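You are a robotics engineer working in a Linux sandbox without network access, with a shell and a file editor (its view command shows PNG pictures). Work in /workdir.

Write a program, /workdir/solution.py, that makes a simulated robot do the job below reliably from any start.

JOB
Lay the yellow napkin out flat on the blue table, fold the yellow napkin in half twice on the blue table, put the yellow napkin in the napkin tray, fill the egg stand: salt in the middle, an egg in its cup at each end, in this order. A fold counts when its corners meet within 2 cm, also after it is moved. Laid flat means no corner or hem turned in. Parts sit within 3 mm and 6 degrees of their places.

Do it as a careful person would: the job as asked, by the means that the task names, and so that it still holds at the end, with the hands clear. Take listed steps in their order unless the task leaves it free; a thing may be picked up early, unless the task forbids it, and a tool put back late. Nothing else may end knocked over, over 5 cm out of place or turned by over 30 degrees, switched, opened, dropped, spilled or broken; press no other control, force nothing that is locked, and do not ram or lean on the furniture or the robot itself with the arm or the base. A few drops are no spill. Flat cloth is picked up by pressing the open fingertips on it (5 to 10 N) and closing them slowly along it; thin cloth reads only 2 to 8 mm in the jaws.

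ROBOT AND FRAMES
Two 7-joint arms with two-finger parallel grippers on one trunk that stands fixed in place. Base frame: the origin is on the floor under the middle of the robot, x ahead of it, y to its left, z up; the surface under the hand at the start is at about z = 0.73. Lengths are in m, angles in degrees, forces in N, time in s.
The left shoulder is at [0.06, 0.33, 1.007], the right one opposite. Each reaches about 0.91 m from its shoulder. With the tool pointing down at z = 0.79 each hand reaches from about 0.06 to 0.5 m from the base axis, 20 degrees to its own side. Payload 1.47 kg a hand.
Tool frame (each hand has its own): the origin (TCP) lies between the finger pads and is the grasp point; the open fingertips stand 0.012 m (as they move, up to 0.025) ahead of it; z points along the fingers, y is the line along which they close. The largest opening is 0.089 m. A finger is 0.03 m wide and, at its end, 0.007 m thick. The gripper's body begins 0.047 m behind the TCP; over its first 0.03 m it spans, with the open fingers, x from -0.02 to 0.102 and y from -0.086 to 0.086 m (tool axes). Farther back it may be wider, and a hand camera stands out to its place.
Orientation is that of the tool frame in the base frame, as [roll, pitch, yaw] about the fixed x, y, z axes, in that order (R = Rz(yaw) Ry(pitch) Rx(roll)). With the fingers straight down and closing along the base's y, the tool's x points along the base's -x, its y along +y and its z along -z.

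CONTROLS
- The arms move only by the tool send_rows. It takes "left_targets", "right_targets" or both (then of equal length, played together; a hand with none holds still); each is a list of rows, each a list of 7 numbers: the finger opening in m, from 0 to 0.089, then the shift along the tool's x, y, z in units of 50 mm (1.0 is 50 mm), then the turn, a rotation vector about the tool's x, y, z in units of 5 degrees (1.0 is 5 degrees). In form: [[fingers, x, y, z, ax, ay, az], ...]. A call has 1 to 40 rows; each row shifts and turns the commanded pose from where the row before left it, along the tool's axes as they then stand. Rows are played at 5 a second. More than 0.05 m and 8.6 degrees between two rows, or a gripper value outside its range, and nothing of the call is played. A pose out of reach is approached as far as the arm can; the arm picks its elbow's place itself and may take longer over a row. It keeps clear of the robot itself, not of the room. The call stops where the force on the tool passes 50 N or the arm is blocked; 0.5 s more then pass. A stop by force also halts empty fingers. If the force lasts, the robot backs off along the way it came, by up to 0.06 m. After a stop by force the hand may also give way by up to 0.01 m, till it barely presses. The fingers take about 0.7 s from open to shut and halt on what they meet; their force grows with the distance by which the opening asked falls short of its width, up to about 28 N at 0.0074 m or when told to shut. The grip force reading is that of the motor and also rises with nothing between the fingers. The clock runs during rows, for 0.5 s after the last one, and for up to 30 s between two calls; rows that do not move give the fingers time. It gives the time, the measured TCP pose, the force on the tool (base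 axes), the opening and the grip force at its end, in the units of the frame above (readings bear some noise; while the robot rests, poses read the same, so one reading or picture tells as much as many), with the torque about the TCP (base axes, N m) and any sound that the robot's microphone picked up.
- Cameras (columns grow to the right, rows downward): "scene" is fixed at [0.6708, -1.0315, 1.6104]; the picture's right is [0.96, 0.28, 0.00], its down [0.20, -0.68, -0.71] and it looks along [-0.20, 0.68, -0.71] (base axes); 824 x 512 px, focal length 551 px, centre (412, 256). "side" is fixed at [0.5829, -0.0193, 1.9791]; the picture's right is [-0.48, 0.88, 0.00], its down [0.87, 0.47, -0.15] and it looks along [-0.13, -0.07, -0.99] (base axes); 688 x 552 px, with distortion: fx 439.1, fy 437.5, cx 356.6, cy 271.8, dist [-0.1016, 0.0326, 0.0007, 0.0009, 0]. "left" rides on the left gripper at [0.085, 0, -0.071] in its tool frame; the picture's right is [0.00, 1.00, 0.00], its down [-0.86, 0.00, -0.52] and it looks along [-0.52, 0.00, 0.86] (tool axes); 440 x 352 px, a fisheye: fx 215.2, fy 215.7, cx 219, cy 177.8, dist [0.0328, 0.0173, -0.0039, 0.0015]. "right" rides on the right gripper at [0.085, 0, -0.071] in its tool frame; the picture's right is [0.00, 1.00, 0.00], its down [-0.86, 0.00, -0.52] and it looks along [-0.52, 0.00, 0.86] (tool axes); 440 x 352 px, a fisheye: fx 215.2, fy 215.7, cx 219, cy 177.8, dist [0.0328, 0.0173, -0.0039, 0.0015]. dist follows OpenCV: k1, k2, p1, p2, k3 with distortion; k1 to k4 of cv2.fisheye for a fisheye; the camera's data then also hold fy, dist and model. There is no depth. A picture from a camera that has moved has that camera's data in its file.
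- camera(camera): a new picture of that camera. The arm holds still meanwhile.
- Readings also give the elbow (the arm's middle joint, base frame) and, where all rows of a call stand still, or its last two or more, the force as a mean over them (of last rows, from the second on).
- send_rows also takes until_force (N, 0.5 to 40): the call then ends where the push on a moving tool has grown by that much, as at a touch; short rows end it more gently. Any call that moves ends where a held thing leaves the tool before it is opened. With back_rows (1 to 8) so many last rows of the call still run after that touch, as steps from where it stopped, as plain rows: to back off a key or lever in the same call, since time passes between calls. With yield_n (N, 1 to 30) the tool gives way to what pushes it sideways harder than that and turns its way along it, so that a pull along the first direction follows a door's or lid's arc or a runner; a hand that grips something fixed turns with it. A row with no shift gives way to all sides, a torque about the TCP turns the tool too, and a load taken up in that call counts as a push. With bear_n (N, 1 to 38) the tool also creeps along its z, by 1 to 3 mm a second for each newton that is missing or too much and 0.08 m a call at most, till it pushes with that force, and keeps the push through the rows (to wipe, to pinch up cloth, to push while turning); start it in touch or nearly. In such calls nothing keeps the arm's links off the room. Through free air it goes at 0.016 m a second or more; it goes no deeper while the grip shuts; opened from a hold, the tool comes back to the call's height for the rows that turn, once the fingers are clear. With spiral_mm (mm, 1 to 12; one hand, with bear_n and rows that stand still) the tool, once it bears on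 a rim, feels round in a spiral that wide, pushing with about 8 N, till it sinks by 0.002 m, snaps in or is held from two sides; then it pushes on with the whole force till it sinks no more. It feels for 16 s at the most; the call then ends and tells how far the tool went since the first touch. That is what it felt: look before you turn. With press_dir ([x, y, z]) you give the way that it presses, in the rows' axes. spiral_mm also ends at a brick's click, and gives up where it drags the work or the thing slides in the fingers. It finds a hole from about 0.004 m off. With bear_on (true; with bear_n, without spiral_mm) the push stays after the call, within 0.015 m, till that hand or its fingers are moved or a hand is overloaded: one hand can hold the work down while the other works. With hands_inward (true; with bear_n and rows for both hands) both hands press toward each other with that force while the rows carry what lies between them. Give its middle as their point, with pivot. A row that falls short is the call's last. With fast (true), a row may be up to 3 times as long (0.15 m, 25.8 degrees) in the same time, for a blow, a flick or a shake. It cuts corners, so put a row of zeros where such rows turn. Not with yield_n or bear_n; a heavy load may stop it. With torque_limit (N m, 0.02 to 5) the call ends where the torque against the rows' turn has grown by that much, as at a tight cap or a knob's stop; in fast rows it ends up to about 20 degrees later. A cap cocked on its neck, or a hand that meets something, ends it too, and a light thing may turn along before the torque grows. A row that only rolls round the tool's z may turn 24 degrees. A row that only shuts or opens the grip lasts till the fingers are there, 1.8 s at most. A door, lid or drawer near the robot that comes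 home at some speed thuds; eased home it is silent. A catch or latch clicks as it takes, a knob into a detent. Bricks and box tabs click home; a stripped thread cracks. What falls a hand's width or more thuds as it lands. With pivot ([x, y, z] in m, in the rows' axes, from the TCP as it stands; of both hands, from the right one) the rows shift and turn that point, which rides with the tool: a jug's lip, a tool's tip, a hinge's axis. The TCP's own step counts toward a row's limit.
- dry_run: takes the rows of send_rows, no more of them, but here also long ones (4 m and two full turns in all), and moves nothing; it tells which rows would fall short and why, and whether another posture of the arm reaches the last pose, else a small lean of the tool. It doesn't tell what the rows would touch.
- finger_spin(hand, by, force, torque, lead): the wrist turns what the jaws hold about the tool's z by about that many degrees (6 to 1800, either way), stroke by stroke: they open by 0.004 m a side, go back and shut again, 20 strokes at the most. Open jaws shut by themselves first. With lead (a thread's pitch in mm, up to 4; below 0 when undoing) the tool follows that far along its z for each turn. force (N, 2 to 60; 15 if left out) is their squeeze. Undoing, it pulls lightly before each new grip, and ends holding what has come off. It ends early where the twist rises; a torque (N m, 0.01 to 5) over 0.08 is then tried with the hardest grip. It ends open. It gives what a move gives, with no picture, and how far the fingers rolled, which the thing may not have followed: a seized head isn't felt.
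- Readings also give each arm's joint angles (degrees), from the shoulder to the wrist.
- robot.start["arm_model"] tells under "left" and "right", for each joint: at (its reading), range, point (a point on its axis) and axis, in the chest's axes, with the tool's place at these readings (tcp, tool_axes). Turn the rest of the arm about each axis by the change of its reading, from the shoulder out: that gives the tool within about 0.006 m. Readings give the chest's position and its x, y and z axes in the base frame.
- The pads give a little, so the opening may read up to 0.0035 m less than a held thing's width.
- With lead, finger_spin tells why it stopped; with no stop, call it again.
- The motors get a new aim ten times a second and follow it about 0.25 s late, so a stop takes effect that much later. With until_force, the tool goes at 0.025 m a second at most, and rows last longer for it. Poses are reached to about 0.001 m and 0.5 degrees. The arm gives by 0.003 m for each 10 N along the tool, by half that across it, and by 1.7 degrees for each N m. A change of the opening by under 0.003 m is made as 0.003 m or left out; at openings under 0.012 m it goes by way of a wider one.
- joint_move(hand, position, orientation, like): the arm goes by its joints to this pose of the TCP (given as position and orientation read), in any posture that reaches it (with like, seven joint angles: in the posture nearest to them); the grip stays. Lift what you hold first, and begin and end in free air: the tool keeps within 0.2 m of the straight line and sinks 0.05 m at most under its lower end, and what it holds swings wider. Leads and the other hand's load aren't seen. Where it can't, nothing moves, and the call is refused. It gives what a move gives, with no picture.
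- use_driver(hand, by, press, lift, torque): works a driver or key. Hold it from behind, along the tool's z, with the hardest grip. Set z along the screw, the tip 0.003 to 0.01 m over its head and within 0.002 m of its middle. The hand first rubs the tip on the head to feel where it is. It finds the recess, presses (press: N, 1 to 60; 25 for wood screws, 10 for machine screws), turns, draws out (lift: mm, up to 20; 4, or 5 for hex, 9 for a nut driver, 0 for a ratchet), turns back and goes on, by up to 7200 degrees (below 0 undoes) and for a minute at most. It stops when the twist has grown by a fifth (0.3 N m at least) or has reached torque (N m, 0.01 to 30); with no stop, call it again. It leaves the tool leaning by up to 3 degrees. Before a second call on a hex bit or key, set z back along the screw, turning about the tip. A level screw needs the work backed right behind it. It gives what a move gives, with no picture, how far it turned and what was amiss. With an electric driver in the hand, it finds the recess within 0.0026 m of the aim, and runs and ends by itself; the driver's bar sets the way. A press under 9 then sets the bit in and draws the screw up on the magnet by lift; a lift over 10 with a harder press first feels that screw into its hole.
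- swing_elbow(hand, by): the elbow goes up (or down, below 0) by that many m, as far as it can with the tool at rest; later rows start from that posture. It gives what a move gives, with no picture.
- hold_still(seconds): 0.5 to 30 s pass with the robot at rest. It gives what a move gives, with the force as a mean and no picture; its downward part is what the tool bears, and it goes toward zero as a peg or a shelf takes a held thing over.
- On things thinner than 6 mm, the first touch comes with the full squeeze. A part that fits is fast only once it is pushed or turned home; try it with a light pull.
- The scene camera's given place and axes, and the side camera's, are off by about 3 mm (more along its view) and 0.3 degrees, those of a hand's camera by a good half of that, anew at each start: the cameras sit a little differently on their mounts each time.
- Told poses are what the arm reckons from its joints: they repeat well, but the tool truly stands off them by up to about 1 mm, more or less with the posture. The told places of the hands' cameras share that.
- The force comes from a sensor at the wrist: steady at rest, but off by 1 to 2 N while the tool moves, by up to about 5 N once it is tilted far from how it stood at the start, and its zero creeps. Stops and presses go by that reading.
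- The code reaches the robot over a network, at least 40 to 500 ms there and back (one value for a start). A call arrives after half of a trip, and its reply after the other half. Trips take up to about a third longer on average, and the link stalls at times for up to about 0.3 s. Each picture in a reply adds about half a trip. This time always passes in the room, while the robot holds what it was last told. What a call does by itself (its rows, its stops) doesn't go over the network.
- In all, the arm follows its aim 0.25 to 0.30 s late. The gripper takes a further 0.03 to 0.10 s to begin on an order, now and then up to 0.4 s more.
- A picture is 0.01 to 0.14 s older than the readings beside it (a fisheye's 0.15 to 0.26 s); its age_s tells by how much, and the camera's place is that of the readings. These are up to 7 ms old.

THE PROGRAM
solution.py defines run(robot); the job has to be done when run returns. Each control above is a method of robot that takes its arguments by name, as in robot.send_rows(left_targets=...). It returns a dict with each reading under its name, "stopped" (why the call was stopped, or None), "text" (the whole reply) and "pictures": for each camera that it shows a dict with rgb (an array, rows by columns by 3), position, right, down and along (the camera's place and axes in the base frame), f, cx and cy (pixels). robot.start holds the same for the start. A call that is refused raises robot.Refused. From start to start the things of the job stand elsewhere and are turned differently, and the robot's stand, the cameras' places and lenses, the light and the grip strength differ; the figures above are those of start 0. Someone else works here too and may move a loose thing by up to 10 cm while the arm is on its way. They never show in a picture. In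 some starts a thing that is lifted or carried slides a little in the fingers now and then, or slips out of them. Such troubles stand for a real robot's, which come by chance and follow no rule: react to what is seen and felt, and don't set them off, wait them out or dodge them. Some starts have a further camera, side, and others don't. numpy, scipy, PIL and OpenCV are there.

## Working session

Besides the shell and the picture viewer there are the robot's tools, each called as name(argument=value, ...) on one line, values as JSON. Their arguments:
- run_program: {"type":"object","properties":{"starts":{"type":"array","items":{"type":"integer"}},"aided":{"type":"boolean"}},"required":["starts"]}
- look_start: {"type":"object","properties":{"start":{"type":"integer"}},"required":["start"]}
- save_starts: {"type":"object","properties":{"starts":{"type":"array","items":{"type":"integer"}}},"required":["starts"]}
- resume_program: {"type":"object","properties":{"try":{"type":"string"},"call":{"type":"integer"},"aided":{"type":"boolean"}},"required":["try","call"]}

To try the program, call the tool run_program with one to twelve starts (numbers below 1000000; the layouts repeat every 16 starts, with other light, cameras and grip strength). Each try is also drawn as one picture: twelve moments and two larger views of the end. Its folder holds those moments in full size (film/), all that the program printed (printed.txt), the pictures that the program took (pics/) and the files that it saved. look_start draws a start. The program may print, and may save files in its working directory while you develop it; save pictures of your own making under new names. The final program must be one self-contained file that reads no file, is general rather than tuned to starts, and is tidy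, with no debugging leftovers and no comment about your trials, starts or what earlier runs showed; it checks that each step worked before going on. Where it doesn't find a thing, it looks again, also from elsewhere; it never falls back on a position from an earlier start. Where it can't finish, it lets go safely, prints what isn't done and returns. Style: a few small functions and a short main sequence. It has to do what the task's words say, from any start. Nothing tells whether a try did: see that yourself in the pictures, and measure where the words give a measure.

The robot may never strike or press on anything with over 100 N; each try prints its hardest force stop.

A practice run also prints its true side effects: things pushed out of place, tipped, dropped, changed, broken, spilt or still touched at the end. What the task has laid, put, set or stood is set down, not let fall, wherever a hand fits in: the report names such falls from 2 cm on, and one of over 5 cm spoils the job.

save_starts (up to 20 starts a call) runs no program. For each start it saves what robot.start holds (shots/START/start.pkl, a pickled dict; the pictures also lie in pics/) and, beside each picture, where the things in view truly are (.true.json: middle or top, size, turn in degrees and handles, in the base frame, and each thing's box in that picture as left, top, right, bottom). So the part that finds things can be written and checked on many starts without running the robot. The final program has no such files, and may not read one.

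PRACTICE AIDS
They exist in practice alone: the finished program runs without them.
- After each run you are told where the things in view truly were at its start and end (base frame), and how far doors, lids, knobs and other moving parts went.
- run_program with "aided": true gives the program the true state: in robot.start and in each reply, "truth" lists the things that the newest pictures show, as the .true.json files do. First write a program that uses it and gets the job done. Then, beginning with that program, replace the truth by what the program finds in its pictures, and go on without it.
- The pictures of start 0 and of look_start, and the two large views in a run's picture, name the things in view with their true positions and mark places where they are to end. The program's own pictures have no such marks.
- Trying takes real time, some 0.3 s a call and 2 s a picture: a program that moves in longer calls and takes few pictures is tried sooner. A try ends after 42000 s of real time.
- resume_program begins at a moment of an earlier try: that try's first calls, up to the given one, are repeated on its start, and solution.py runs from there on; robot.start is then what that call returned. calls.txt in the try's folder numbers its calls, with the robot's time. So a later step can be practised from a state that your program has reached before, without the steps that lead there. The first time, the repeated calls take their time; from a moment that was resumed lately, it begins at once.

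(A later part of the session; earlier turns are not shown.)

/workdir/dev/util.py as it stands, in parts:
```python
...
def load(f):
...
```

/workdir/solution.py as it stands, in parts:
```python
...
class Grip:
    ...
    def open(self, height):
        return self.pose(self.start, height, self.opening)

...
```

```bash
cd /workdir && python3 - <<'E'
import numpy as np
from scipy.spatial.distance import pdist
C={224:[[527,-413,746],[511,-438,741],[523,-410,745],[535,-431,736]],225:[[636,-357,740],[635,-360,745],[644,-361,746],[637,-357,739]],226:[[493,-275,741],[496,-275,743],[497,-272,742],[491,-277,738]],227:[[501,-393,744],[497,-409,737],[501,-393,745],[503,-393,746]],228:[[577,-347,743],[598,-354,743],[577,-339,741],[577,-352,738]],229:[[399,-215,747],[410,-214,739],[407,-213,738],[404,-221,746]],230:[[479,-269,740],[472,-275,741],[479,-268,737],[486,-297,762]],231:[[626,-328,741],[633,-329,743],[628,-327,741],[623,-337,738]],232:[[445,-247,746],[451,-261,749],[448,-247,745],[445,-253,744]],233:[[477,-252,751],[456,-264,737],[456,-256,743],[466,-254,744]],234:[[529,-391,743],[542,-425,738],[534,-388,743],[524,-384,737]],235:[[459,-294,745],[459,-299,737],[466,-291,737],[461,-293,746]]}
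for k,v in C.items(): print(k,round(pdist(v).max(),1),repr(open(f'runs/063_start{k}/printed.txt').read()[:200]))
E
grep -ciE "left the tool" runs/063_start2*/calls.txt | xargs; sed -n 1,6p runs/063_start233/calls.txt | cut -c1-200; ls runs/063_start224/film runs/063_start224 | head -30; cmp solution.py runs/063_start224/solution.py && echo same
```

```text
224 30.7 ''
225 10.8 ''
226 8.8 ''
227 19.3 ''
228 25.9 ''
229 13.6 ''
230 38.9 ''
231 13.7 ''
232 15.5 ''
233 27.9 ''
234 44.8 ''
235 11.0 ''
runs/063_start224/calls.txt:0 runs/063_start225/calls.txt:0 runs/063_start226/calls.txt:0 runs/063_start227/calls.txt:0 runs/063_start228/calls.txt:0 runs/063_start229/calls.txt:0 runs/063_start230/calls.txt:0 runs/063_start231/calls.txt:0 runs/063_start232/calls.txt:0 runs/063_start233/calls.txt:0 runs/063_start234/calls.txt:0 runs/063_start235/calls.txt:0
1 1.5 s send_rows
2 1.8 s camera
3 3.7 s send_rows
4 3.9 s camera
5 5.2 s camera
6 8.6 s send_rows
runs/063_start224:
calls.txt
film
film.png
pics
printed.txt
solution.py

runs/063_start224/film:
00_0s.png
01_28s.png
02_56s.png
03_85s.png
04_113s.png
05_146s.png
06_186s.png
07_235s.png
08_293s.png
09_387s.png
10_478s.png
11_564s.png
same
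```

View /workdir/runs/063_start234/film.png

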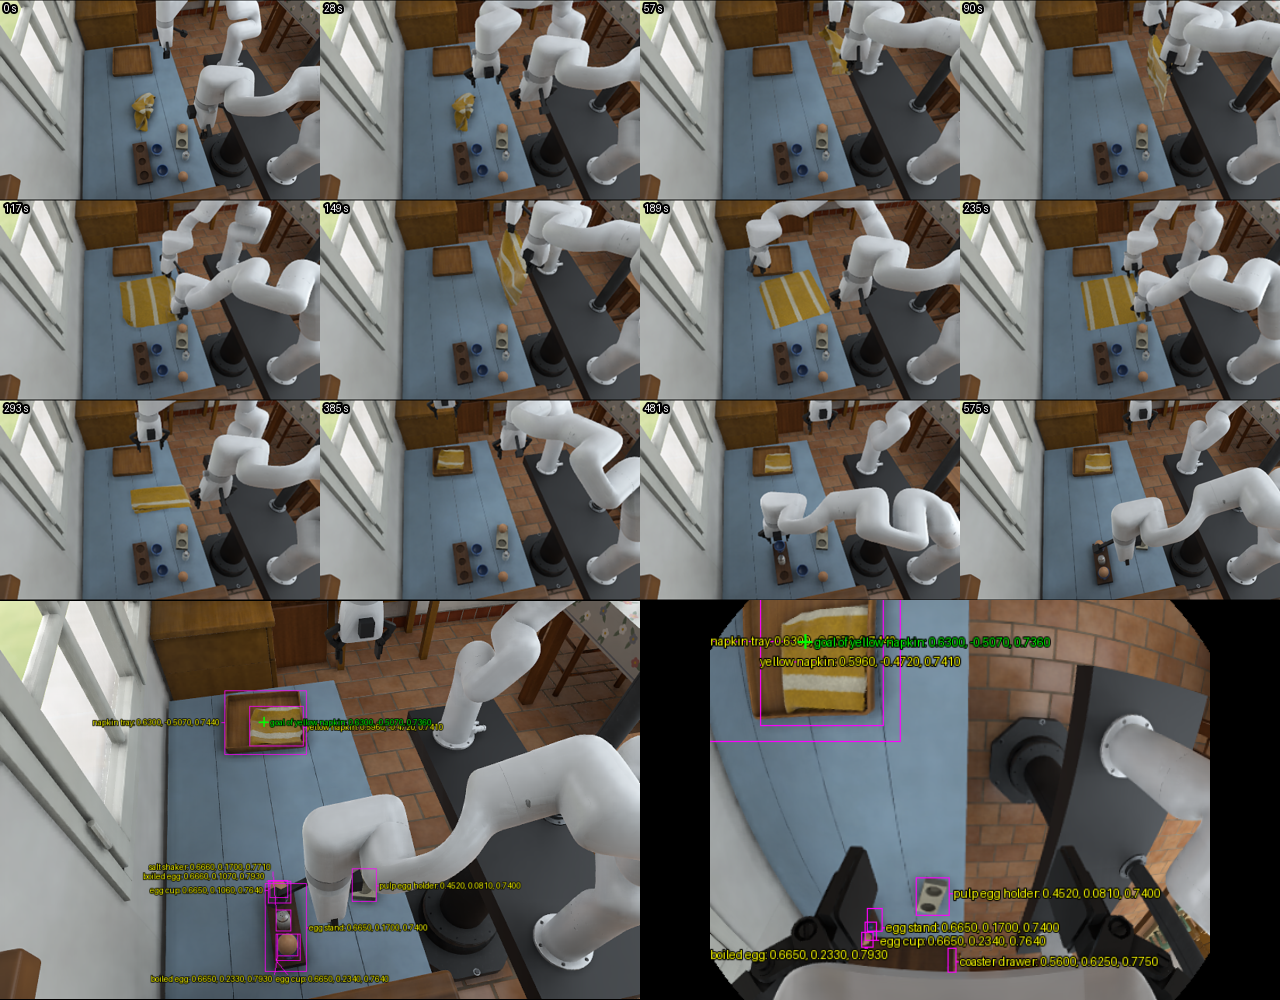

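```bash
cd /workdir && python3 - <<'E'
import glob,json,numpy as np,cv2
# calls between the last look before a grasp (left camera, low) and the next picture
for d in ['runs/062_start212']+sorted(glob.glob('runs/063_start*')):
    calls=[l.split() for l in open(d+'/calls.txt')]
    cams=[i for i,c in enumerate(calls) if c[-1]=='camera']
    pics=sorted(f for f in glob.glob(d+'/pics/*.json') if not f.split('/')[-1].startswith('000') and 'true' not in f)
    out=[]
    if len(pics)!=len(cams): print(d,'pics',len(pics),'cams',len(cams))
    for k,(i,j) in enumerate(zip(cams,cams[1:]+[len(calls)])):
        if k<len(pics):
            p=json.load(open(pics[k]))['position']
            if 'left' in pics[k] and .884<p[2]<.91 and k and i-cams[k-1]==2 and 'left' in pics[k-1]: out.append('%d@%.0f'%(j-i-1,float(calls[i][1])))
    print(d[5:],' '.join(out[:14]))
ims=[]
for d in sorted(glob.glob('runs/063_start*')):
    im=cv2.imread(d+'/film.png')[600:,:640].copy(); cv2.putText(im,d[-3:],(5,40),0,1.3,(0,0,255),3); ims.append(cv2.resize(im,(448,280),interpolation=cv2.INTER_AREA))
cv2.imwrite('v/m.jpg',np.vstack([np.hstack(ims[i:i+3]) for i in range(0,12,3)]))
E
```

```text
062_start212 5@25 7@47 5@76 1@105 1@112 1@119 1@137 1@144 1@151 1@170 1@176 1@185 1@204 1@210
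063_start224 7@20 1@47 1@62 1@70 7@82 7@428 7@457 7@484 7@511 7@541
063_start225 7@24 7@418 7@451 7@483 7@515 7@550
063_start226 1@19 7@28 7@60 7@428 7@457 7@485 7@512 7@568
063_start227 7@21 7@50 7@389 7@420 7@450 7@478 7@509 7@567
063_start228 7@20 7@48 7@397 7@424 7@453 7@481 7@513
063_start229 7@18 7@46 7@426 7@453 7@480 7@507 7@564
063_start230 7@18 7@44 7@73 7@585 7@610 7@639 7@667 7@699
063_start231 7@19 7@47 7@391 7@420 7@450 7@478 7@509
063_start232 7@19 7@312 9@339 7@368 7@396 7@427
063_start233 7@20 7@671 11@699 7@733 7@762 7@796
063_start234 1@419 7@438 7@464 9@491 7@522 7@552
063_start235 7@19 7@46 7@513 7@539 7@569 7@596 7@625
```

View /workdir/v/m.jpg

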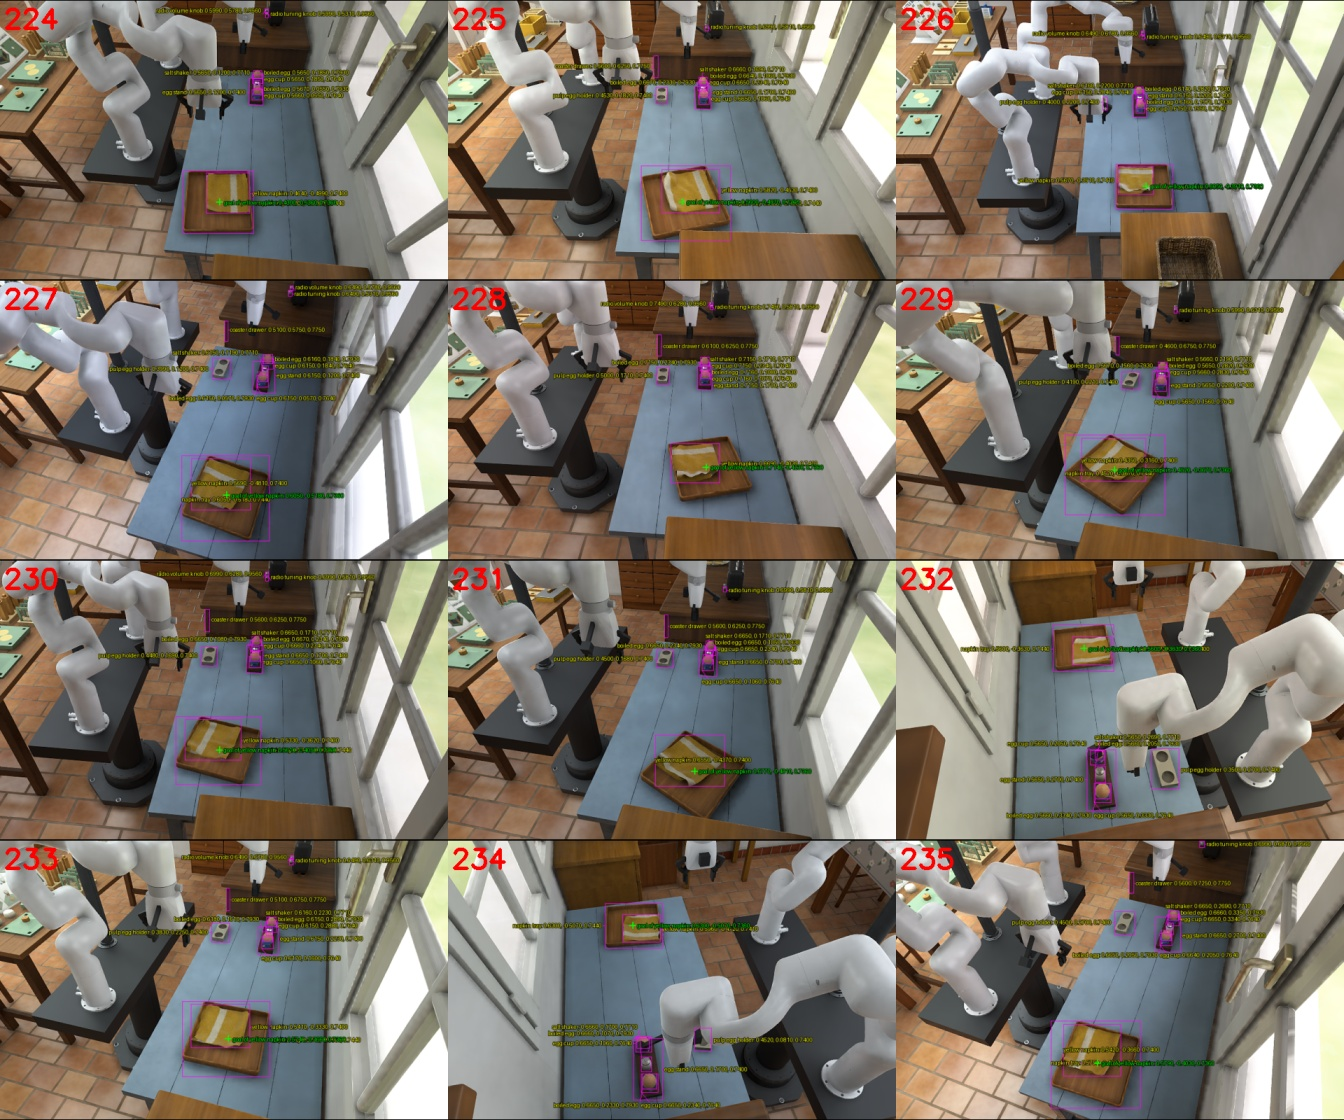

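```bash
cd /workdir && cmp solution.py runs/063_start224/solution.py && echo same_as_last_batch && wc -l solution.py && python3 -m py_compile solution.py && echo compiles && ls runs | tail -20
```

```text
same_as_last_batch
1834 solution.py
compiles
062_start214
062_start215
062_start216
062_start217
062_start219
062_start221
062_start222
062_start223
063_start224
063_start225
063_start226
063_start227
063_start228
063_start229
063_start230
063_start231
063_start232
063_start233
063_start234
063_start235
```

```bash
cd /workdir && cmp solution.py runs/063_start224/solution.py && echo same_as_last_batch; nproc; for d in runs/063_start2*; do echo "$d first=$(ls -tr --time-style=+%H:%M -l $d/pics | sed -n 2p | awk '{print $6}') last=$(ls -t --time-style=+%H:%M -l $d/pics | sed -n 2p | awk '{print $6}') pics=$(ls $d/pics/*.png | wc -l) calls=$(wc -l < $d/calls.txt)"; done; ls runs/063_start234; grep -n "^def \|^class " solution.py
```

```text
same_as_last_batch
2
runs/063_start224 first=00:00 last=00:00 pics=75 calls=296
runs/063_start225 first=00:00 last=00:00 pics=64 calls=272
runs/063_start226 first=00:00 last=00:00 pics=71 calls=302
runs/063_start227 first=00:00 last=00:00 pics=69 calls=294
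runs/063_start228 first=00:00 last=00:00 pics=65 calls=278
runs/063_start229 first=00:00 last=00:00 pics=71 calls=317
runs/063_start230 first=00:00 last=00:00 pics=75 calls=379
runs/063_start231 first=00:00 last=00:00 pics=64 calls=272
runs/063_start232 first=00:00 last=00:00 pics=60 calls=241
runs/063_start233 first=00:00 last=00:00 pics=83 calls=417
runs/063_start234 first=00:00 last=00:00 pics=71 calls=311
runs/063_start235 first=00:00 last=00:00 pics=70 calls=337
calls.txt
film
film.png
pics
printed.txt
solution.py
20:class Failed(Exception):
24:def unit(v):
28:def heading(degrees):
32:def bearing(v):
36:def wrapped(degrees):
40:def at(xy, z):
44:def best(choices):
49:def turn(axis, degrees):
55:def down(yaw):
60:def from_shoulder(hand, p):
64:def in_reach(hand, p, axes):
70:def reaching(hand, p, yaw):
77:def wrist_allows(hand, xy, yaw):
82:def pack(hand, p, axes, opening):
90:def unpack(v):
94:def hand_points(p, axes, opening):
103:class Arms:
186:def project(pic, points):
196:def log_colours(pic):
201:def table_hue(pic):
208:def tints(pic):
216:class Overhead:
242:def disc(radius):
246:def morph(mask, operation, radius):
250:def napkin_mask(view, things=()):
265:def trace(view, mask):
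273:def resample(polygon, count=None):
281:def cross(a, b):
300:def box(centre, size, yaw):
309:def height(kind):
313:class Thing:
343:def gap(polygon, points):
352:def ramp(value, low, high):
356:def likeness(view, kind):
373:def spot(view, colour, kind, allowed):
388:def climb(merit, start, steps):
396:def normals(ring):
401:def refine(view, colour, thing):
416:def settle(view, colour, rough, others):
426:def holes(block):
430:def find(view, kinds, allowed, known=()):
446:def colour_planes(view):
450:def fit_outline(view, ring, pose):
467:def fit_circle(pic, xy, z, radius):
476:def fit_from_above(pic, rough, floor):
489:def table_edges(pic):
508:def eye(xy, height, yaw):
513:class Table:
563:class Patch:
575:def choose_patch(table):
599:def rise(arms):
603:def look_down(arms, xy, yaw=180, height=CLEAR):
610:def find_rim(arms, table, kind, index, yaw=180):
623:def calibrate(arms, table):
630:def locate(arms, table, thing):
644:def still_there(arms, thing, within):
650:def grasp_pose(thing, yaw, lean=0):
656:def grasp_yaw(table, thing, skip=None):
666:class Hold:
682:def release(arms, thing):
689:def hover(arms, thing, p, axes):
694:def grasp(arms, thing, p, axes):
705:def pick(arms, table, thing, lean=0):
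718:def carry(arms, table, hold, goal):
735:def lower(arms, hold, goal, shift):
744:def put(arms, table, hold, goal):
762:def free_spot(table, merit):
768:def spare_place(table, thing, patch=None):
783:def clear_patch(arms, table, patch):
796:def bench(table, thing):
806:def take_upright(arms, table, thing):
816:def sits(arms, kind, rim):
825:def lift_out(arms, table, egg):
835:def seat(arms, table, kind, index):
852:def fill_stand(arms, table):
876:def normal(v):
880:def meeting(p, u, q, v):
885:def quadrangle(rim):
899:class Outline:
983:def aside(hand, xy):
987:def view_napkin(arms, table, xy, z=TABLE):
1005:def calibrate_right(arms, xy):
1018:def near_corner(arms, table, hand, expected, way, within):
1029:def is_unmoved(arms, hand, outline, xy):
1050:def tips_at(xy, height, axes, opening):
1056:class Grip:
1087:def grips_at(table, hand, site, bite):
1094:class Bar:
1132:def is_clear(table, poses):
1138:def holding(arms, hands):
1142:def let_go(arms, hands):
1147:def withdraw(arms, table):
1158:def approach(arms, patch, bar):
1164:def make_room(arms, patch, bar):
1169:def bear_down(arms, poses, force):
1182:def pinch(arms, bar, force=10, thickest=0.02):
1196:def lifting(bar, over, goal, yaw, hang):
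1202:def stretch(arms, bar, middle, height, yaw, span):
1211:def is_down(arms, poses):
1215:def lay(arms, legs):
1231:def farthest(patch, bar):
1237:def spreading(table, patch, bar, whole, toward):
1255:def cloth_ahead(bar):
1260:def bars(table, patch, outline, avoid, chance):
1279:def choose_bar(arms, table, patch, outline, choices, may_come_back):
1292:def spread(arms, table, patch, outline, bar, whole=False, toward=False, force=10):
1305:def lay_down(arms, table, patch, bar, whole, toward):
1316:def smooth(arms, table, patch, outline, corner):
1329:def lay_flat(arms, table, patch, outline):
1357:def swept(corners, goal, spin, bow=np.zeros(2)):
1364:def room_along(table, stages):
1368:def push(arms, table, spots, yaws, opening, floor=0.0):
1383:def slide(arms, table, outline, way, centre, spins):
1399:def choose_lane(table, patch, width, yaws):
1409:class Hem(Bar):
1426:class Clamps:
1466:def doubling(bar, edge, yaw, out):
1475:def lower_corners(bar, end, yaw):
1479:def near_corners(arms, table, expected, way, within):
1486:def double(arms, table, bar, over, edge, yaw, out):
1505:def hem_between(table, corners, inset):
1513:def plan_first_fold(arms, table, outline, corners, edge, yaw):
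1524:def fold_first(arms, table, patch, outline):
1540:def front_edge(view, rough):
1550:def straightened(outline):
1556:def overhang(arms, table, patch, corners):
1569:def poise(arms, bar):
1582:def plan_second_fold(arms, table, sides):
1595:def fold_second(arms, table, patch, outline):
1617:def fold_in_half(arms, table, patch, outline, fold, folds):
1628:def fold_twice(arms, table, patch, outline):
1637:def shake_out(arms, table, patch, outline):
1651:def stagger(arms, outline):
1665:def is_neat(arms, outline):
1671:def fold_anew(arms, table, patch, outline):
1683:def fold_napkin(arms, table, patch):
1705:def nudge(arms, table, outline, yaw, goal, spin, floor=0.0):
1713:def closed_corner(outline, yaw):
1720:def entries(tray):
1725:def line_up(arms, table, outline, yaw):
1743:def towing(start, yaw, end, entry):
1752:def tow(arms, table, patch, outline, yaw):
1772:def find_tray(arms, table, outline):
1782:def square_up(arms, table, outline, yaw):
1792:def stow(arms, table, patch, outline):
1813:def do_napkin(arms, table):
1821:def run(robot):
```

```bash
cd /workdir && sed -n 1,19p solution.py && sed -n 1405,1834p solution.py
```

```text
"""Lays out, folds and stows the napkin, then fills the egg stand."""
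import collections
import contextlib
import itertools

import cv2
import numpy as np
from scipy import ndimage, optimize, spatial, stats
from scipy.spatial.transform import Rotation

HANDS = ('left', 'right')
SIDE = {'left': 1, 'right': -1}
TABLE = 0.73
OPEN = 0.089
TIPS = 0.026            # from the TCP to the tips of nearly shut fingers
CLOTH = 0.33            # the napkin's side
UP = np.array([0.0, 0.0, 1.0])


    y, yaw = max(itertools.product(patch.centre[1] + np.linspace(-0.05, 0.05, 21), yaws), key=merit)
    return np.array([table.front, y]), yaw


class Hem(Bar):
    """Two pinches, with the cameras outward, near the ends of one hem."""
    hang, back = CLOTH - HEM_BITE, ((0.234, 0.13), (0.185, 0.135))

    def __init__(self, grips, inset):
        super().__init__(grips)
        self.insets, self.steps = np.array([inset, inset]), (self.arching, self.landing)

    def arching(self, lower, yaw):
        """Poses that bring the held corners toward these two, high enough for the lower half not to be pushed."""
        return [self.pose(lower.mean(0) + ahead * heading(yaw), height, yaw) for ahead, height in ((0.14, 0.128), (0.095, 0.1))]

    def landing(self, lower, yaw):
        """Poses that let the held corners down on these two and leave them."""
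        return self.laying(lower.mean(0) + 0.0225 * heading(yaw), yaw - 0.6, -heading(yaw), ((0.031, 0.037),), LOOSEN, 0.013)


class Clamps:
    """Both hands, pointing down and inward from the sides, with the napkin's overhanging end between their pads."""
    hands, yaw, insets = HANDS, 0.0, DEPTHS + 0.005
    hang, back = 0.32, ((0.214, 0.13), (0.165, 0.125), (0.12, 0.1), (0.08, 0.068))

    def __init__(self, front, sides, pitches):
        tips = sides - DEPTHS * (1, -1)
        self.front, self.pitches, self.steps = front, dict(zip(HANDS, pitches)), (self.landing,)
        self.middle, self.span = np.array([front - 0.02, tips.mean()]), tips[0] - tips[1] - 0.02

    def hand_pose(self, hand, middle, height, yaw, opening, out):
        """A hand with the tip of its lower pad so high and so far out; it leans back when it is high in front of the table."""
        lean = 40 * ramp(self.front - middle[0], -0.04, 0.03) * ramp(height, 0.05, 0.15)
        pitch = self.pitches[hand] - 10 * (hand == 'left' and out < 0.06) * ramp(height, -0.012, 0.006)
        axes = turn(UP, yaw) @ turn((0, 1, 0), lean) @ turn((SIDE[hand], 0, 0), pitch - 90) @ down(180)
        tip = at(middle + SIDE[hand] * (self.span / 2 + out) * heading(yaw + 90), TABLE + height)
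        return tip - (TIPS - 0.014 * (opening / OPEN) ** 3) * axes[:, 2] + SIDE[hand] * opening / 2 * axes[:, 1], axes, opening

    def pose(self, middle, height, yaw, opening=0.0, out=0.0):
        return {h: self.hand_pose(h, middle, height, yaw, opening, out) for h in HANDS}

    def taking(self):
        """Poses that bring the lower fingers down beside the end, one after the other in under it, and shut the upper ones on it."""
        beside, rising = (0.02, 0.05, 0.055), (-0.008, 0.045, 0.01)
        stages = ((beside, (-0.044, 0.08, 0.06), (-0.044, 0.085, 0.018), rising, rising),
                  (beside, (-0.026, 0.056, 0.04), (-0.026, 0.056, 0.04), (-0.026, 0.056, 0.015), rising))
        low = [{h: self.hand_pose(h, self.middle - (back, 0), height, 0, opening, out)
                for h, back, (height, opening, out) in zip(HANDS, (0.005, 0.009), pair)} for pair in zip(*stages)]
        return [self.pose(self.middle + (0.02, 0), 0.09, 0, 0.05, 0.06), *low, *(self.pose(self.middle, 0.007, 0, opening) for opening in (0.035, 0))]

    def lifted(self):
        return self.pose(self.middle + (0.008, 0), 0.045, 0)

    def landing(self, lower, yaw):
        """Poses that let the held corners down on these two, going by the open side, and leave them."""
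        end = lower[0] - (self.span / 2 + 0.04) * heading(yaw + 90) + 0.01 * heading(yaw)
        stages = (0.04, 0.03, 0, 0), (0.015, 0.018, 0, 0), (0, 0.016, 0, 0), (0, 0.016, 0.02, 0), (0, 0.018, 0.02, 0.03), (0, 0.035, 0.02, 0.052), (0, 0.12, 0.02, 0.052)
        return [self.pose(end + ahead * heading(yaw), height, yaw, opening, out) for ahead, height, opening, out in stages]


def doubling(bar, edge, yaw, out):
    """Where the free end comes to lie, and the poses that hang it so far out over the table's edge, drag it there and turn back."""
    way, skew = heading(yaw), bar.span / 2 * abs(np.sin(np.radians(yaw)))
    end, start = edge + (0.03 + skew) * way, edge - (out + skew) * way
    forth = [(start, bar.hang + 0.01), (start, 0.18 if out > 0 else bar.hang), (end + 0.02 * way, 0.15 if out > 0 else bar.hang - 0.04)]
    back = [(end + ahead * way, height) for ahead, height in bar.back]
    return end, [bar.pose(xy, height, yaw) for xy, height in forth + back]


def lower_corners(bar, end, yaw):
    return end + np.outer((bar.span / 2 + bar.insets) * (1, -1), heading(yaw + 90))


def near_corners(arms, table, expected, way, within):
    """Both near corners, each seen by the hand beside it; one that is not seen is placed by the other."""
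    seen = [near_corner(arms, table, h, xy, way, within) for h, xy in zip(HANDS, expected)]
    shifts = [xy - place for xy, place in zip(seen, expected) if xy is not None]
    return expected + np.array(shifts) if shifts else None


def double(arms, table, bar, over, edge, yaw, out):
    """Hangs the napkin from the bar, lays its lower half down and the upper half back on it, corner on corner."""
    start = doubling(bar, edge, yaw, out)[1][0]
    arms.move(*lifting(bar, over, edge, yaw, bar.hang)[:-1], start, step=0.04)
    if isinstance(bar, Hem):
        stretch(arms, bar, np.mean([p + TIPS * axes[:, 2] for p, axes, _ in start.values()], 0)[:2], bar.hang + 0.01, yaw, bar.span + 0.025)
    if min(map(arms.width, HANDS)) < HELD / 2:
        raise Failed('the napkin has slipped from a hand')
    end, legs = doubling(bar, edge, yaw, out)
    lower, aim = lower_corners(bar, end, yaw), yaw
    for step in bar.steps:
        arms.move(*legs, {'rows': 2}, step=0.035)
        seen = near_corners(arms, table, lower, heading(aim), 0.04 if step == bar.landing else 0.06)
        lower = lower if seen is None else seen
        aim = np.clip(bearing(lower[0] - lower[1]) - 90, yaw - 9, yaw + 9)
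        legs = step(lower, aim)
    lay(arms, legs)


def hem_between(table, corners, inset):
    """The pinches for the hem between these two corners, the left one first; None if the hands have no room there."""
    along = unit(corners[1] - corners[0])
    sites = [Site(0, xy + SIDE[h] * inset * along, normal(along), 1.0, 1.0) for h, xy in zip(HANDS, corners)]
    grips = [grip for h, site in zip(HANDS, sites) for _, grip in grips_at(table, h, site, HEM_BITE) if abs(grip.yaw) > 200]
    return Hem(grips, inset) if len(grips) == 2 else None


def plan_first_fold(arms, table, outline, corners, edge, yaw):
    """The pinches and the distance in front of the table with which the arms can fold from this hem; None if they cannot."""
    for inset, out in itertools.product((0.018, 0.025), (0.04, 0.02, -0.02)):
        bar = hem_between(table, corners, inset)
        if bar:
            end, legs = doubling(bar, edge, yaw, out)
            legs += [leg for step in bar.steps for leg in step(lower_corners(bar, end, yaw), yaw)]
            if bar.can(arms, table, lifting(bar, outline.middle, edge, yaw, bar.hang) + legs):
                return bar, out


def fold_first(arms, table, patch, outline):
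    """Folds the flat napkin in half, with its crease on the far side, or else slides it to where the hands get at its near hem."""
    corners, lane = outline.facing(-patch.away), choose_lane(table, patch, CLOTH, range(-12, 13, 4))
    plan = plan_first_fold(arms, table, outline, corners, *lane)
    if not plan or not approach(arms, patch, plan[0]):
        skew = wrapped(bearing(corners[0] + corners[3] - corners[1] - corners[2]) - 90 - patch.yaw)
        slide(arms, table, outline, patch.away, patch.point(0.01, 0), [-skew, 0])
        return
    bar, out = plan
    seen = near_corners(arms, table, corners[:2], heading(bar.yaw), 0.04)
    if seen is not None and np.abs(seen - corners[:2]).max() < 0.03:
        bar = hem_between(table, seen, bar.insets[0]) or bar
        if not pinch(arms, bar, thickest=0.006):
            double(arms, table, bar, outline.middle, *lane, out)


def front_edge(view, rough):
    """The x of the table's front edge, from a view whose camera stood behind it; the blue's blur reaches a little beyond it."""
    near = np.abs(view.xy[:, 0, 0] - rough) < 0.02
    blue = np.exp(view.light - view.yellow)[near]
    bare = (np.abs(view.red + view.yellow)[near][-6:].max(0) < 0.16) & (blue[-6:].min(0) > 0.6)
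    if near.sum() < 35 or bare.sum() < 100:
        return rough
    return view.xy[near, 0, 0][ndimage.gaussian_filter1d(np.diff(blue[:, bare].mean(1)), 1.5).argmax()] + 0.0035


def straightened(outline):
    """The corners of the half-folded napkin, the near left one first, as they would be if its near end did not droop."""
    corners = outline.facing(-heading(0))
    return np.r_[corners[:1:-1] - (CLOTH + 0.004) * unit(corners[2:].sum(0) - corners[:2].sum(0)), corners[2:]]


def overhang(arms, table, patch, corners):
    """Slides the half-folded napkin square to the table's front edge, till its near end hangs over."""
    edge, _ = choose_lane(table, patch, CLOTH - 0.03, [0])
    spin = 90 - bearing(corners[0] + corners[3] - corners[1] - corners[2])
    turned = swept(corners, corners.mean(0), spin)[-1]
    stages = swept(corners, corners.mean(0) + edge - (OVERHANG + turned[0, 0], turned[:2, 1].mean()), spin)
    for depth in (0.28, 0.45):
        spots = {h: np.array([(1 - depth) * side, (1 - depth) * (1 - side), depth * (1 - side), depth * side]) @ stages for h, side in zip(HANDS, (0.88, 0.12))}
        if push(arms, table, spots, {h: 270 * SIDE[h] + spin * np.linspace(-0.5, 0.5, 7) for h in HANDS}, 0.012):
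            return
    raise Failed("there is no room to slide the napkin over the table's edge")


def poise(arms, bar):
    """Brings the clamps over the napkin's end and swings the elbows till the arms can take it; False if they cannot."""
    above, *legs = bar.taking()
    if arms.travel(above):
        return False
    arms.swing_elbow('left', 0.3)
    for by in (-0.06, -0.06, 0.3):
        if arms.can(*legs, bar.lifted(), step=0.012):
            return True
        arms.swing_elbow('right', by)
    return arms.can(*legs, bar.lifted(), step=0.012)


def plan_second_fold(arms, table, sides):
    """The flattest clamps, and the distance in front of the table, with which the arms can fold between these sides."""
    for pitches in ((48, 55), (48, 62), (48, 48), (55, 55), (55, 62), (62, 66)):
        bar = Clamps(table.front, sides, pitches)
        if all(is_clear(table, {h: leg[h]}) for leg in bar.taking() for h in HANDS) and poise(arms, bar):
            for out in (0.08, 0.06, 0.045, 0.03):
                end, legs = doubling(bar, bar.middle + (0.02, 0), 0, out)
                legs += bar.landing(lower_corners(bar, end, 0), 0)[2::3]
                if all(is_clear(table, {h: leg[h]}) for leg in legs for h in HANDS) and arms.can(*bar.taking(), *legs):
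                    return bar, out
    raise Failed("there is no room to take the napkin at the table's edge")


def fold_second(arms, table, patch, outline):
    """Folds the half-folded napkin, whose crease is on the right, again, or else slides it to where its end can be taken."""
    corners = straightened(outline)
    if (np.abs(table.front - OVERHANG - corners[:2, 0]) > (0.007, 0.012)).any():
        return overhang(arms, table, patch, corners)
    across = outline.rim[np.abs(outline.rim[:, 0] - table.front - 0.015) < 0.01, 1]
    bar, out = plan_second_fold(arms, table, np.array([across.max() - 0.002, across.min() + 0.002]))
    above, beside, below, under, *rising, raised, shut = bar.taking()
    if not is_unmoved(arms, 'left', outline, corners[0] + (0.06, 0)):
        return
    stopped = arms.move(beside) or arms.move(below, under, step=0.006, until_force=15)
    stopped = stopped or arms.move(*rising, raised, {**shut, 'rows': 6}, {'rows': 1}, step=0.008)
    if stopped or len(holding(arms, HANDS)) < 2:
        arms.move(*[raised] * (not stopped), beside, above, step=0.02)
    else:
        bar.span -= SAG
        arms.move(bar.lifted(), step=0.015)
        pull = (arms.state['right_force'][1] - arms.state['left_force'][1]) / 2
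        bar.span -= 0.001 * np.clip(pull - 2, 0, 8)
        double(arms, table, bar, bar.middle + (0.08, 0), bar.middle + (0.02, 0), 0, out)


def fold_in_half(arms, table, patch, outline, fold, folds):
    """Works at a fold till the napkin's outline is no longer that of so many folds; gives its outline then."""
    for attempt in range(5):
        table.front = front_edge(outline.view, table.front)
        fold(arms, table, patch, outline)
        outline = view_napkin(arms, table, patch.centre)
        if outline.misfit(folds) > 0.03:
            break
    return outline


def fold_twice(arms, table, patch, outline):
    """Folds the flat napkin toward the robot, turns its crease to the right and folds it again; gives its outline then."""
    outline = fold_in_half(arms, table, patch, outline, fold_first, 0)
    if outline.misfit(1) > 0.018:
        return outline
    slide(arms, table, outline, patch.away, patch.centre, (-85, -75, -60))
    return fold_in_half(arms, table, patch, view_napkin(arms, table, patch.centre), fold_second, 1)


def shake_out(arms, table, patch, outline):
    """Opens a badly folded napkin by lifting its top layer alone, which a light pinch inside the near left corner takes."""
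    for attempt in range(3):
        corner = outline.nearest(outline.middle + (-0.3, 0.3))
        inside = corner + 0.04 * unit(outline.middle - corner)
        sites = [Site(0, inside - 0.015 * way, way, 0.0, 0.0) for way in CIRCLE[::15]]
        choices = [(-cost, Bar([grip], patch.yaw), False) for site in sites for h in HANDS for cost, grip in grips_at(table, h, site, 0.026)]
        spread(arms, table, patch, outline, *choose_bar(arms, table, patch, outline, choices, False), force=4)
        outline = view_napkin(arms, table, patch.centre)
        if min(outline.misfit(1), outline.misfit(2)) > 0.035:
            break
    return outline


def stagger(arms, outline):
    """How far inside the folded napkin's open corner, seen closely, the edges of its upper layers show."""
    corner, right, _, left = outline.facing(-heading(0))
    arms.travel({'right': aside('right', outline.middle), 'left': (at(corner + (-0.07, 0), 0.95), down(180))})
    view = Overhead(look_down(arms, corner + (0.01, 0), height=0.81), corner, 0.055, TABLE + 0.005, 0.0005)
    arms.travel({'left': (at(arms.position('left'), 0.95),)}, {'left': aside('left', outline.middle)})
    inward = (view.xy - corner) @ np.c_[unit(right - corner), unit(left - corner)]
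    cloth = morph((view.red + view.yellow > 0.25) & (np.abs(inward - 0.01).max(-1) < 0.025), cv2.MORPH_ERODE, 4)
    shade, stripe = (np.stack(np.gradient(ndimage.gaussian_filter(plane, 1.3))) for plane in (view.light, view.yellow))
    sudden = np.linalg.norm(shade - ndimage.median_filter(shade, (1, 15, 15)), axis=0)
    edges = cloth & (sudden - 0.5 * ndimage.maximum_filter(np.linalg.norm(stripe, axis=0), 3) > 0.01)
    return np.sort((inward[edges] - inward[cloth].min(0)).min(-1))[-40] + 0.002 if edges.sum() > 40 else 0.0


def is_neat(arms, outline):
    """Whether the napkin looks truly folded twice, by its outline and by the edges of its layers."""
    flaw = outline.misfit(2) + (0.7 * stagger(arms, outline) if outline.misfit(2) < 0.03 else 0)
    return flaw < 0.025


def fold_anew(arms, table, patch, outline):
    """Opens the napkin, however it lies, lays it flat and folds it twice, as far as that works; gives its outline."""
    try:
        if min(outline.misfit(1), outline.misfit(2)) < 0.035:
            outline = shake_out(arms, table, patch, outline)
        return fold_twice(arms, table, patch, lay_flat(arms, table, patch, outline))
    except Failed as error:
        print(f'The folding is broken off: {error}')
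        withdraw(arms, table)
        return view_napkin(arms, table, patch.centre)


def fold_napkin(arms, table, patch):
    """Folds the napkin, and anew while the folds are not true; gives its outline."""
    outline = view_napkin(arms, table, patch.centre)
    for attempt in range(4):
        outline = fold_anew(arms, table, patch, outline)
        if is_neat(arms, outline):
            return outline
        if arms.state['time'] > PATIENCE:
            break
    if outline.misfit(2) > 0.035:
        raise Failed('the napkin is not folded')
    print('The napkin is folded twice, but its corners may not meet within 2 cm.')
    return outline


# ---------------------------------------------------------------- stowing

TRAY_FLOOR = 0.233
TOW_BITE = 0.04
TRAIL = 0.135           # from the towing fingers to the part of the napkin that drags


def nudge(arms, table, outline, yaw, goal, spin, floor=0.0):
    """Slides and turns the folded napkin, whose closed corner points along this yaw, with the right hand alone."""
    middle = outline.corners.mean(0)
    spots = swept(middle + np.outer((-0.015, 0.015), heading(yaw)), goal, spin)[:, 0]
    yaws = (yaw + spin / 2 + 90) % 180 - 270 + spin * np.linspace(-0.5, 0.5, 7)
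    return push(arms, table, {'right': spots}, {'right': yaws}, 0.055, floor)


def closed_corner(outline, yaw):
    """The folded napkin's corner that points about along this yaw, and the yaw of its diagonal."""
    corners = outline.corners
    corner = corners[np.argmax(corners @ heading(yaw))]
    return corner, yaw + wrapped(bearing(corner - corners.mean(0)) - yaw)


def entries(tray):
    """The yaws at which the napkin may be towed into the tray, each with its cost."""
    return [(wrapped(tray.yaw + 45 + 90 * k) + askew, abs(askew) * 2) for k in range(4) for askew in range(-18, 19, 6)]


def line_up(arms, table, outline, yaw):
    """Slides the folded napkin to where a nearly straight tow leads into the tray; gives its yaw there."""
    tray, middle, choices = table.one('tray'), outline.corners.mean(0), []
    for (entry, cost), bend, distance in itertools.product(entries(tray), range(-40, 41, 10), (0.3, 0.33, 0.36)):
        goal, spin = tray.xy - distance * heading(entry + bend * 0.6), wrapped(entry + bend - yaw)
        cost += abs(bend) + 0.1 * abs(spin) + 50 * np.linalg.norm(goal - middle) + 500 * max(0, goal[0] - 0.62)
        choices.append((cost, goal, spin))

    def has_room(choice):
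        _, goal, spin = choice
        stages = swept(box(middle, QUARTER, yaw + 45), goal, spin)
        return stages[-1, :, 0].min() > table.front + 0.01 and table.room(goal + 0.12 * heading(yaw + spin)) > 0.025 and room_along(table, stages[1:]) > 0.005
    for _, goal, spin in itertools.islice(filter(has_room, sorted(choices, key=lambda choice: choice[0])), 8):
        if nudge(arms, table, outline, yaw, goal, spin):
            return yaw + spin
    return yaw


def towing(start, yaw, end, entry):
    """The fingers' places and the napkin's yaws as it is towed on a smooth curve from the start to the end."""
    t, a, b = np.linspace(0, 1, 21)[:, None], start - TRAIL * heading(yaw), end - TRAIL * heading(entry)
    third = np.linalg.norm(b - a) / 3
    trail = (1 - t) ** 3 * a + 3 * t * (1 - t) * ((1 - t) * (a + third * heading(yaw)) + t * (b - third * heading(entry))) + t ** 3 * b
    yaws = yaw + wrapped(bearing(np.gradient(trail, axis=0, edge_order=2).T) - yaw)
    return trail + TRAIL * heading(yaws).T, yaws


def tow(arms, table, patch, outline, yaw):
    """Raises the folded napkin by the corner from which all its layers hang and tows it over the tray's rim; gives its yaw then."""
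    (corner, yaw), tray = closed_corner(outline, yaw), table.one('tray')
    site, choices = Site(0, outline.nearest(corner), -heading(yaw), 1.0, 1.0), []
    for entry, cost in entries(tray):
        path, yaws = towing(site.xy + TOW_BITE * site.inward, yaw, tray.xy + (0.126 - TOW_BITE) * heading(entry), entry)
        choices += [(cost + np.abs(np.diff(yaws)).sum(), path, yaws, Bar([grip], yaw)) for _, grip in grips_at(table, 'right', site, TOW_BITE)]
    for _, path, yaws, bar in sorted(choices, key=lambda choice: choice[0])[:16]:
        gone = np.r_[0, np.cumsum(np.linalg.norm(np.diff(path, axis=0), axis=1))]
        heights = np.minimum(0.09, np.minimum(0.03 + 1.5 * gone, 0.013 + 0.9 * (gone[-1] - gone)))
        legs = [bar.pose(*stage) for stage in zip(path[1:-1], heights[1:], yaws[1:])] + bar.laying(path[-1], yaws[-1], heading(yaws[-1]), (), LOOSEN, 0.008)
        if all(map(bar.can_turn, yaws, path)) and bar.can(arms, table, legs[:-5:2] + legs[-5:]):
            if not (approach(arms, patch, bar) and is_unmoved(arms, 'right', outline, bar.middle)) or pinch(arms, bar):
                return yaw
            arms.move(*legs[:-6], step=0.025)
            lay(arms, legs[-6:])
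            return yaws[-1]
    raise Failed('there is no room to tow the napkin into the tray')


def find_tray(arms, table, outline):
    """The tray: looked for anew while it is bare, and fitted by its rim in the napkin's view once the napkin covers it."""
    tray = table.one('tray')
    if tray.gap(outline.rim).min() > 0:
        table.survey(arms, {'right': ['tray']})
    else:
        vars(tray).update(vars(refine(outline.view, likeness(outline.view, 'tray') * table.on_top(outline.view.xy), tray)[1]))
    return table.one('tray')


def square_up(arms, table, outline, yaw):
    """Slides the folded napkin's open corner snugly into the tray's corner, where the rim evens its layers."""
    tray, middle = table.one('tray'), outline.corners.mean(0)
    spin = 45 - (yaw - tray.yaw) % 90
    sides = heading(yaw + np.array([-45, 45]))
    rim = (outline.rim - middle) @ sides
    reach = -rim[(rim < -0.045).all(1)].min(0)
    nudge(arms, table, outline, yaw, tray.xy - heading(yaw + spin + np.array([-45, 45])) @ (TRAY_FLOOR / 2 + 0.008 - reach), spin, 0.006)


def stow(arms, table, patch, outline):
    """Puts the folded napkin in the tray and sees that it lies within the rim."""
    yaw, lined_up = -45, False
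    for attempt in range(7):
        tray, yaw = find_tray(arms, table, outline), closed_corner(outline, yaw)[1]
        out = tray.gap(outline.rim).max()
        if out < (-0.009 if attempt < 4 else 0):
            square_up(arms, table, outline, yaw)
            return
        if out < 0.05:
            nudge(arms, table, outline, yaw, tray.xy, 45 - (yaw - tray.yaw) % 90, 0.006)
        elif lined_up or tray.gap(outline.rim).min() < 0:
            yaw = tow(arms, table, patch, outline, yaw)
        else:
            yaw, lined_up = line_up(arms, table, outline, yaw), True
        outline = view_napkin(arms, table, arms.position('right')[:2], TABLE + 0.01)
    raise Failed('the napkin is not in the tray')


# ---------------------------------------------------------------- the job

def do_napkin(arms, table):
    patch = choose_patch(table)
    clear_patch(arms, table, patch)
    calibrate_right(arms, view_napkin(arms, table, patch.centre).middle)
    table.survey(arms, {'right': ['tray']})
    stow(arms, table, patch, fold_napkin(arms, table, patch))


def run(robot):
    arms = Arms(robot)
    try:
        table = Table(arms)
        calibrate(arms, table)
    except (Failed, robot.Refused) as error:
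        print(f'Nothing is done: {error}')
        return
    for name, step in (('napkin', do_napkin), ('egg stand', fill_stand)):
        try:
            step(arms, table)
        except (Failed, robot.Refused) as error:
            print(f'The {name} is not done: {error}')
        withdraw(arms, table)
```

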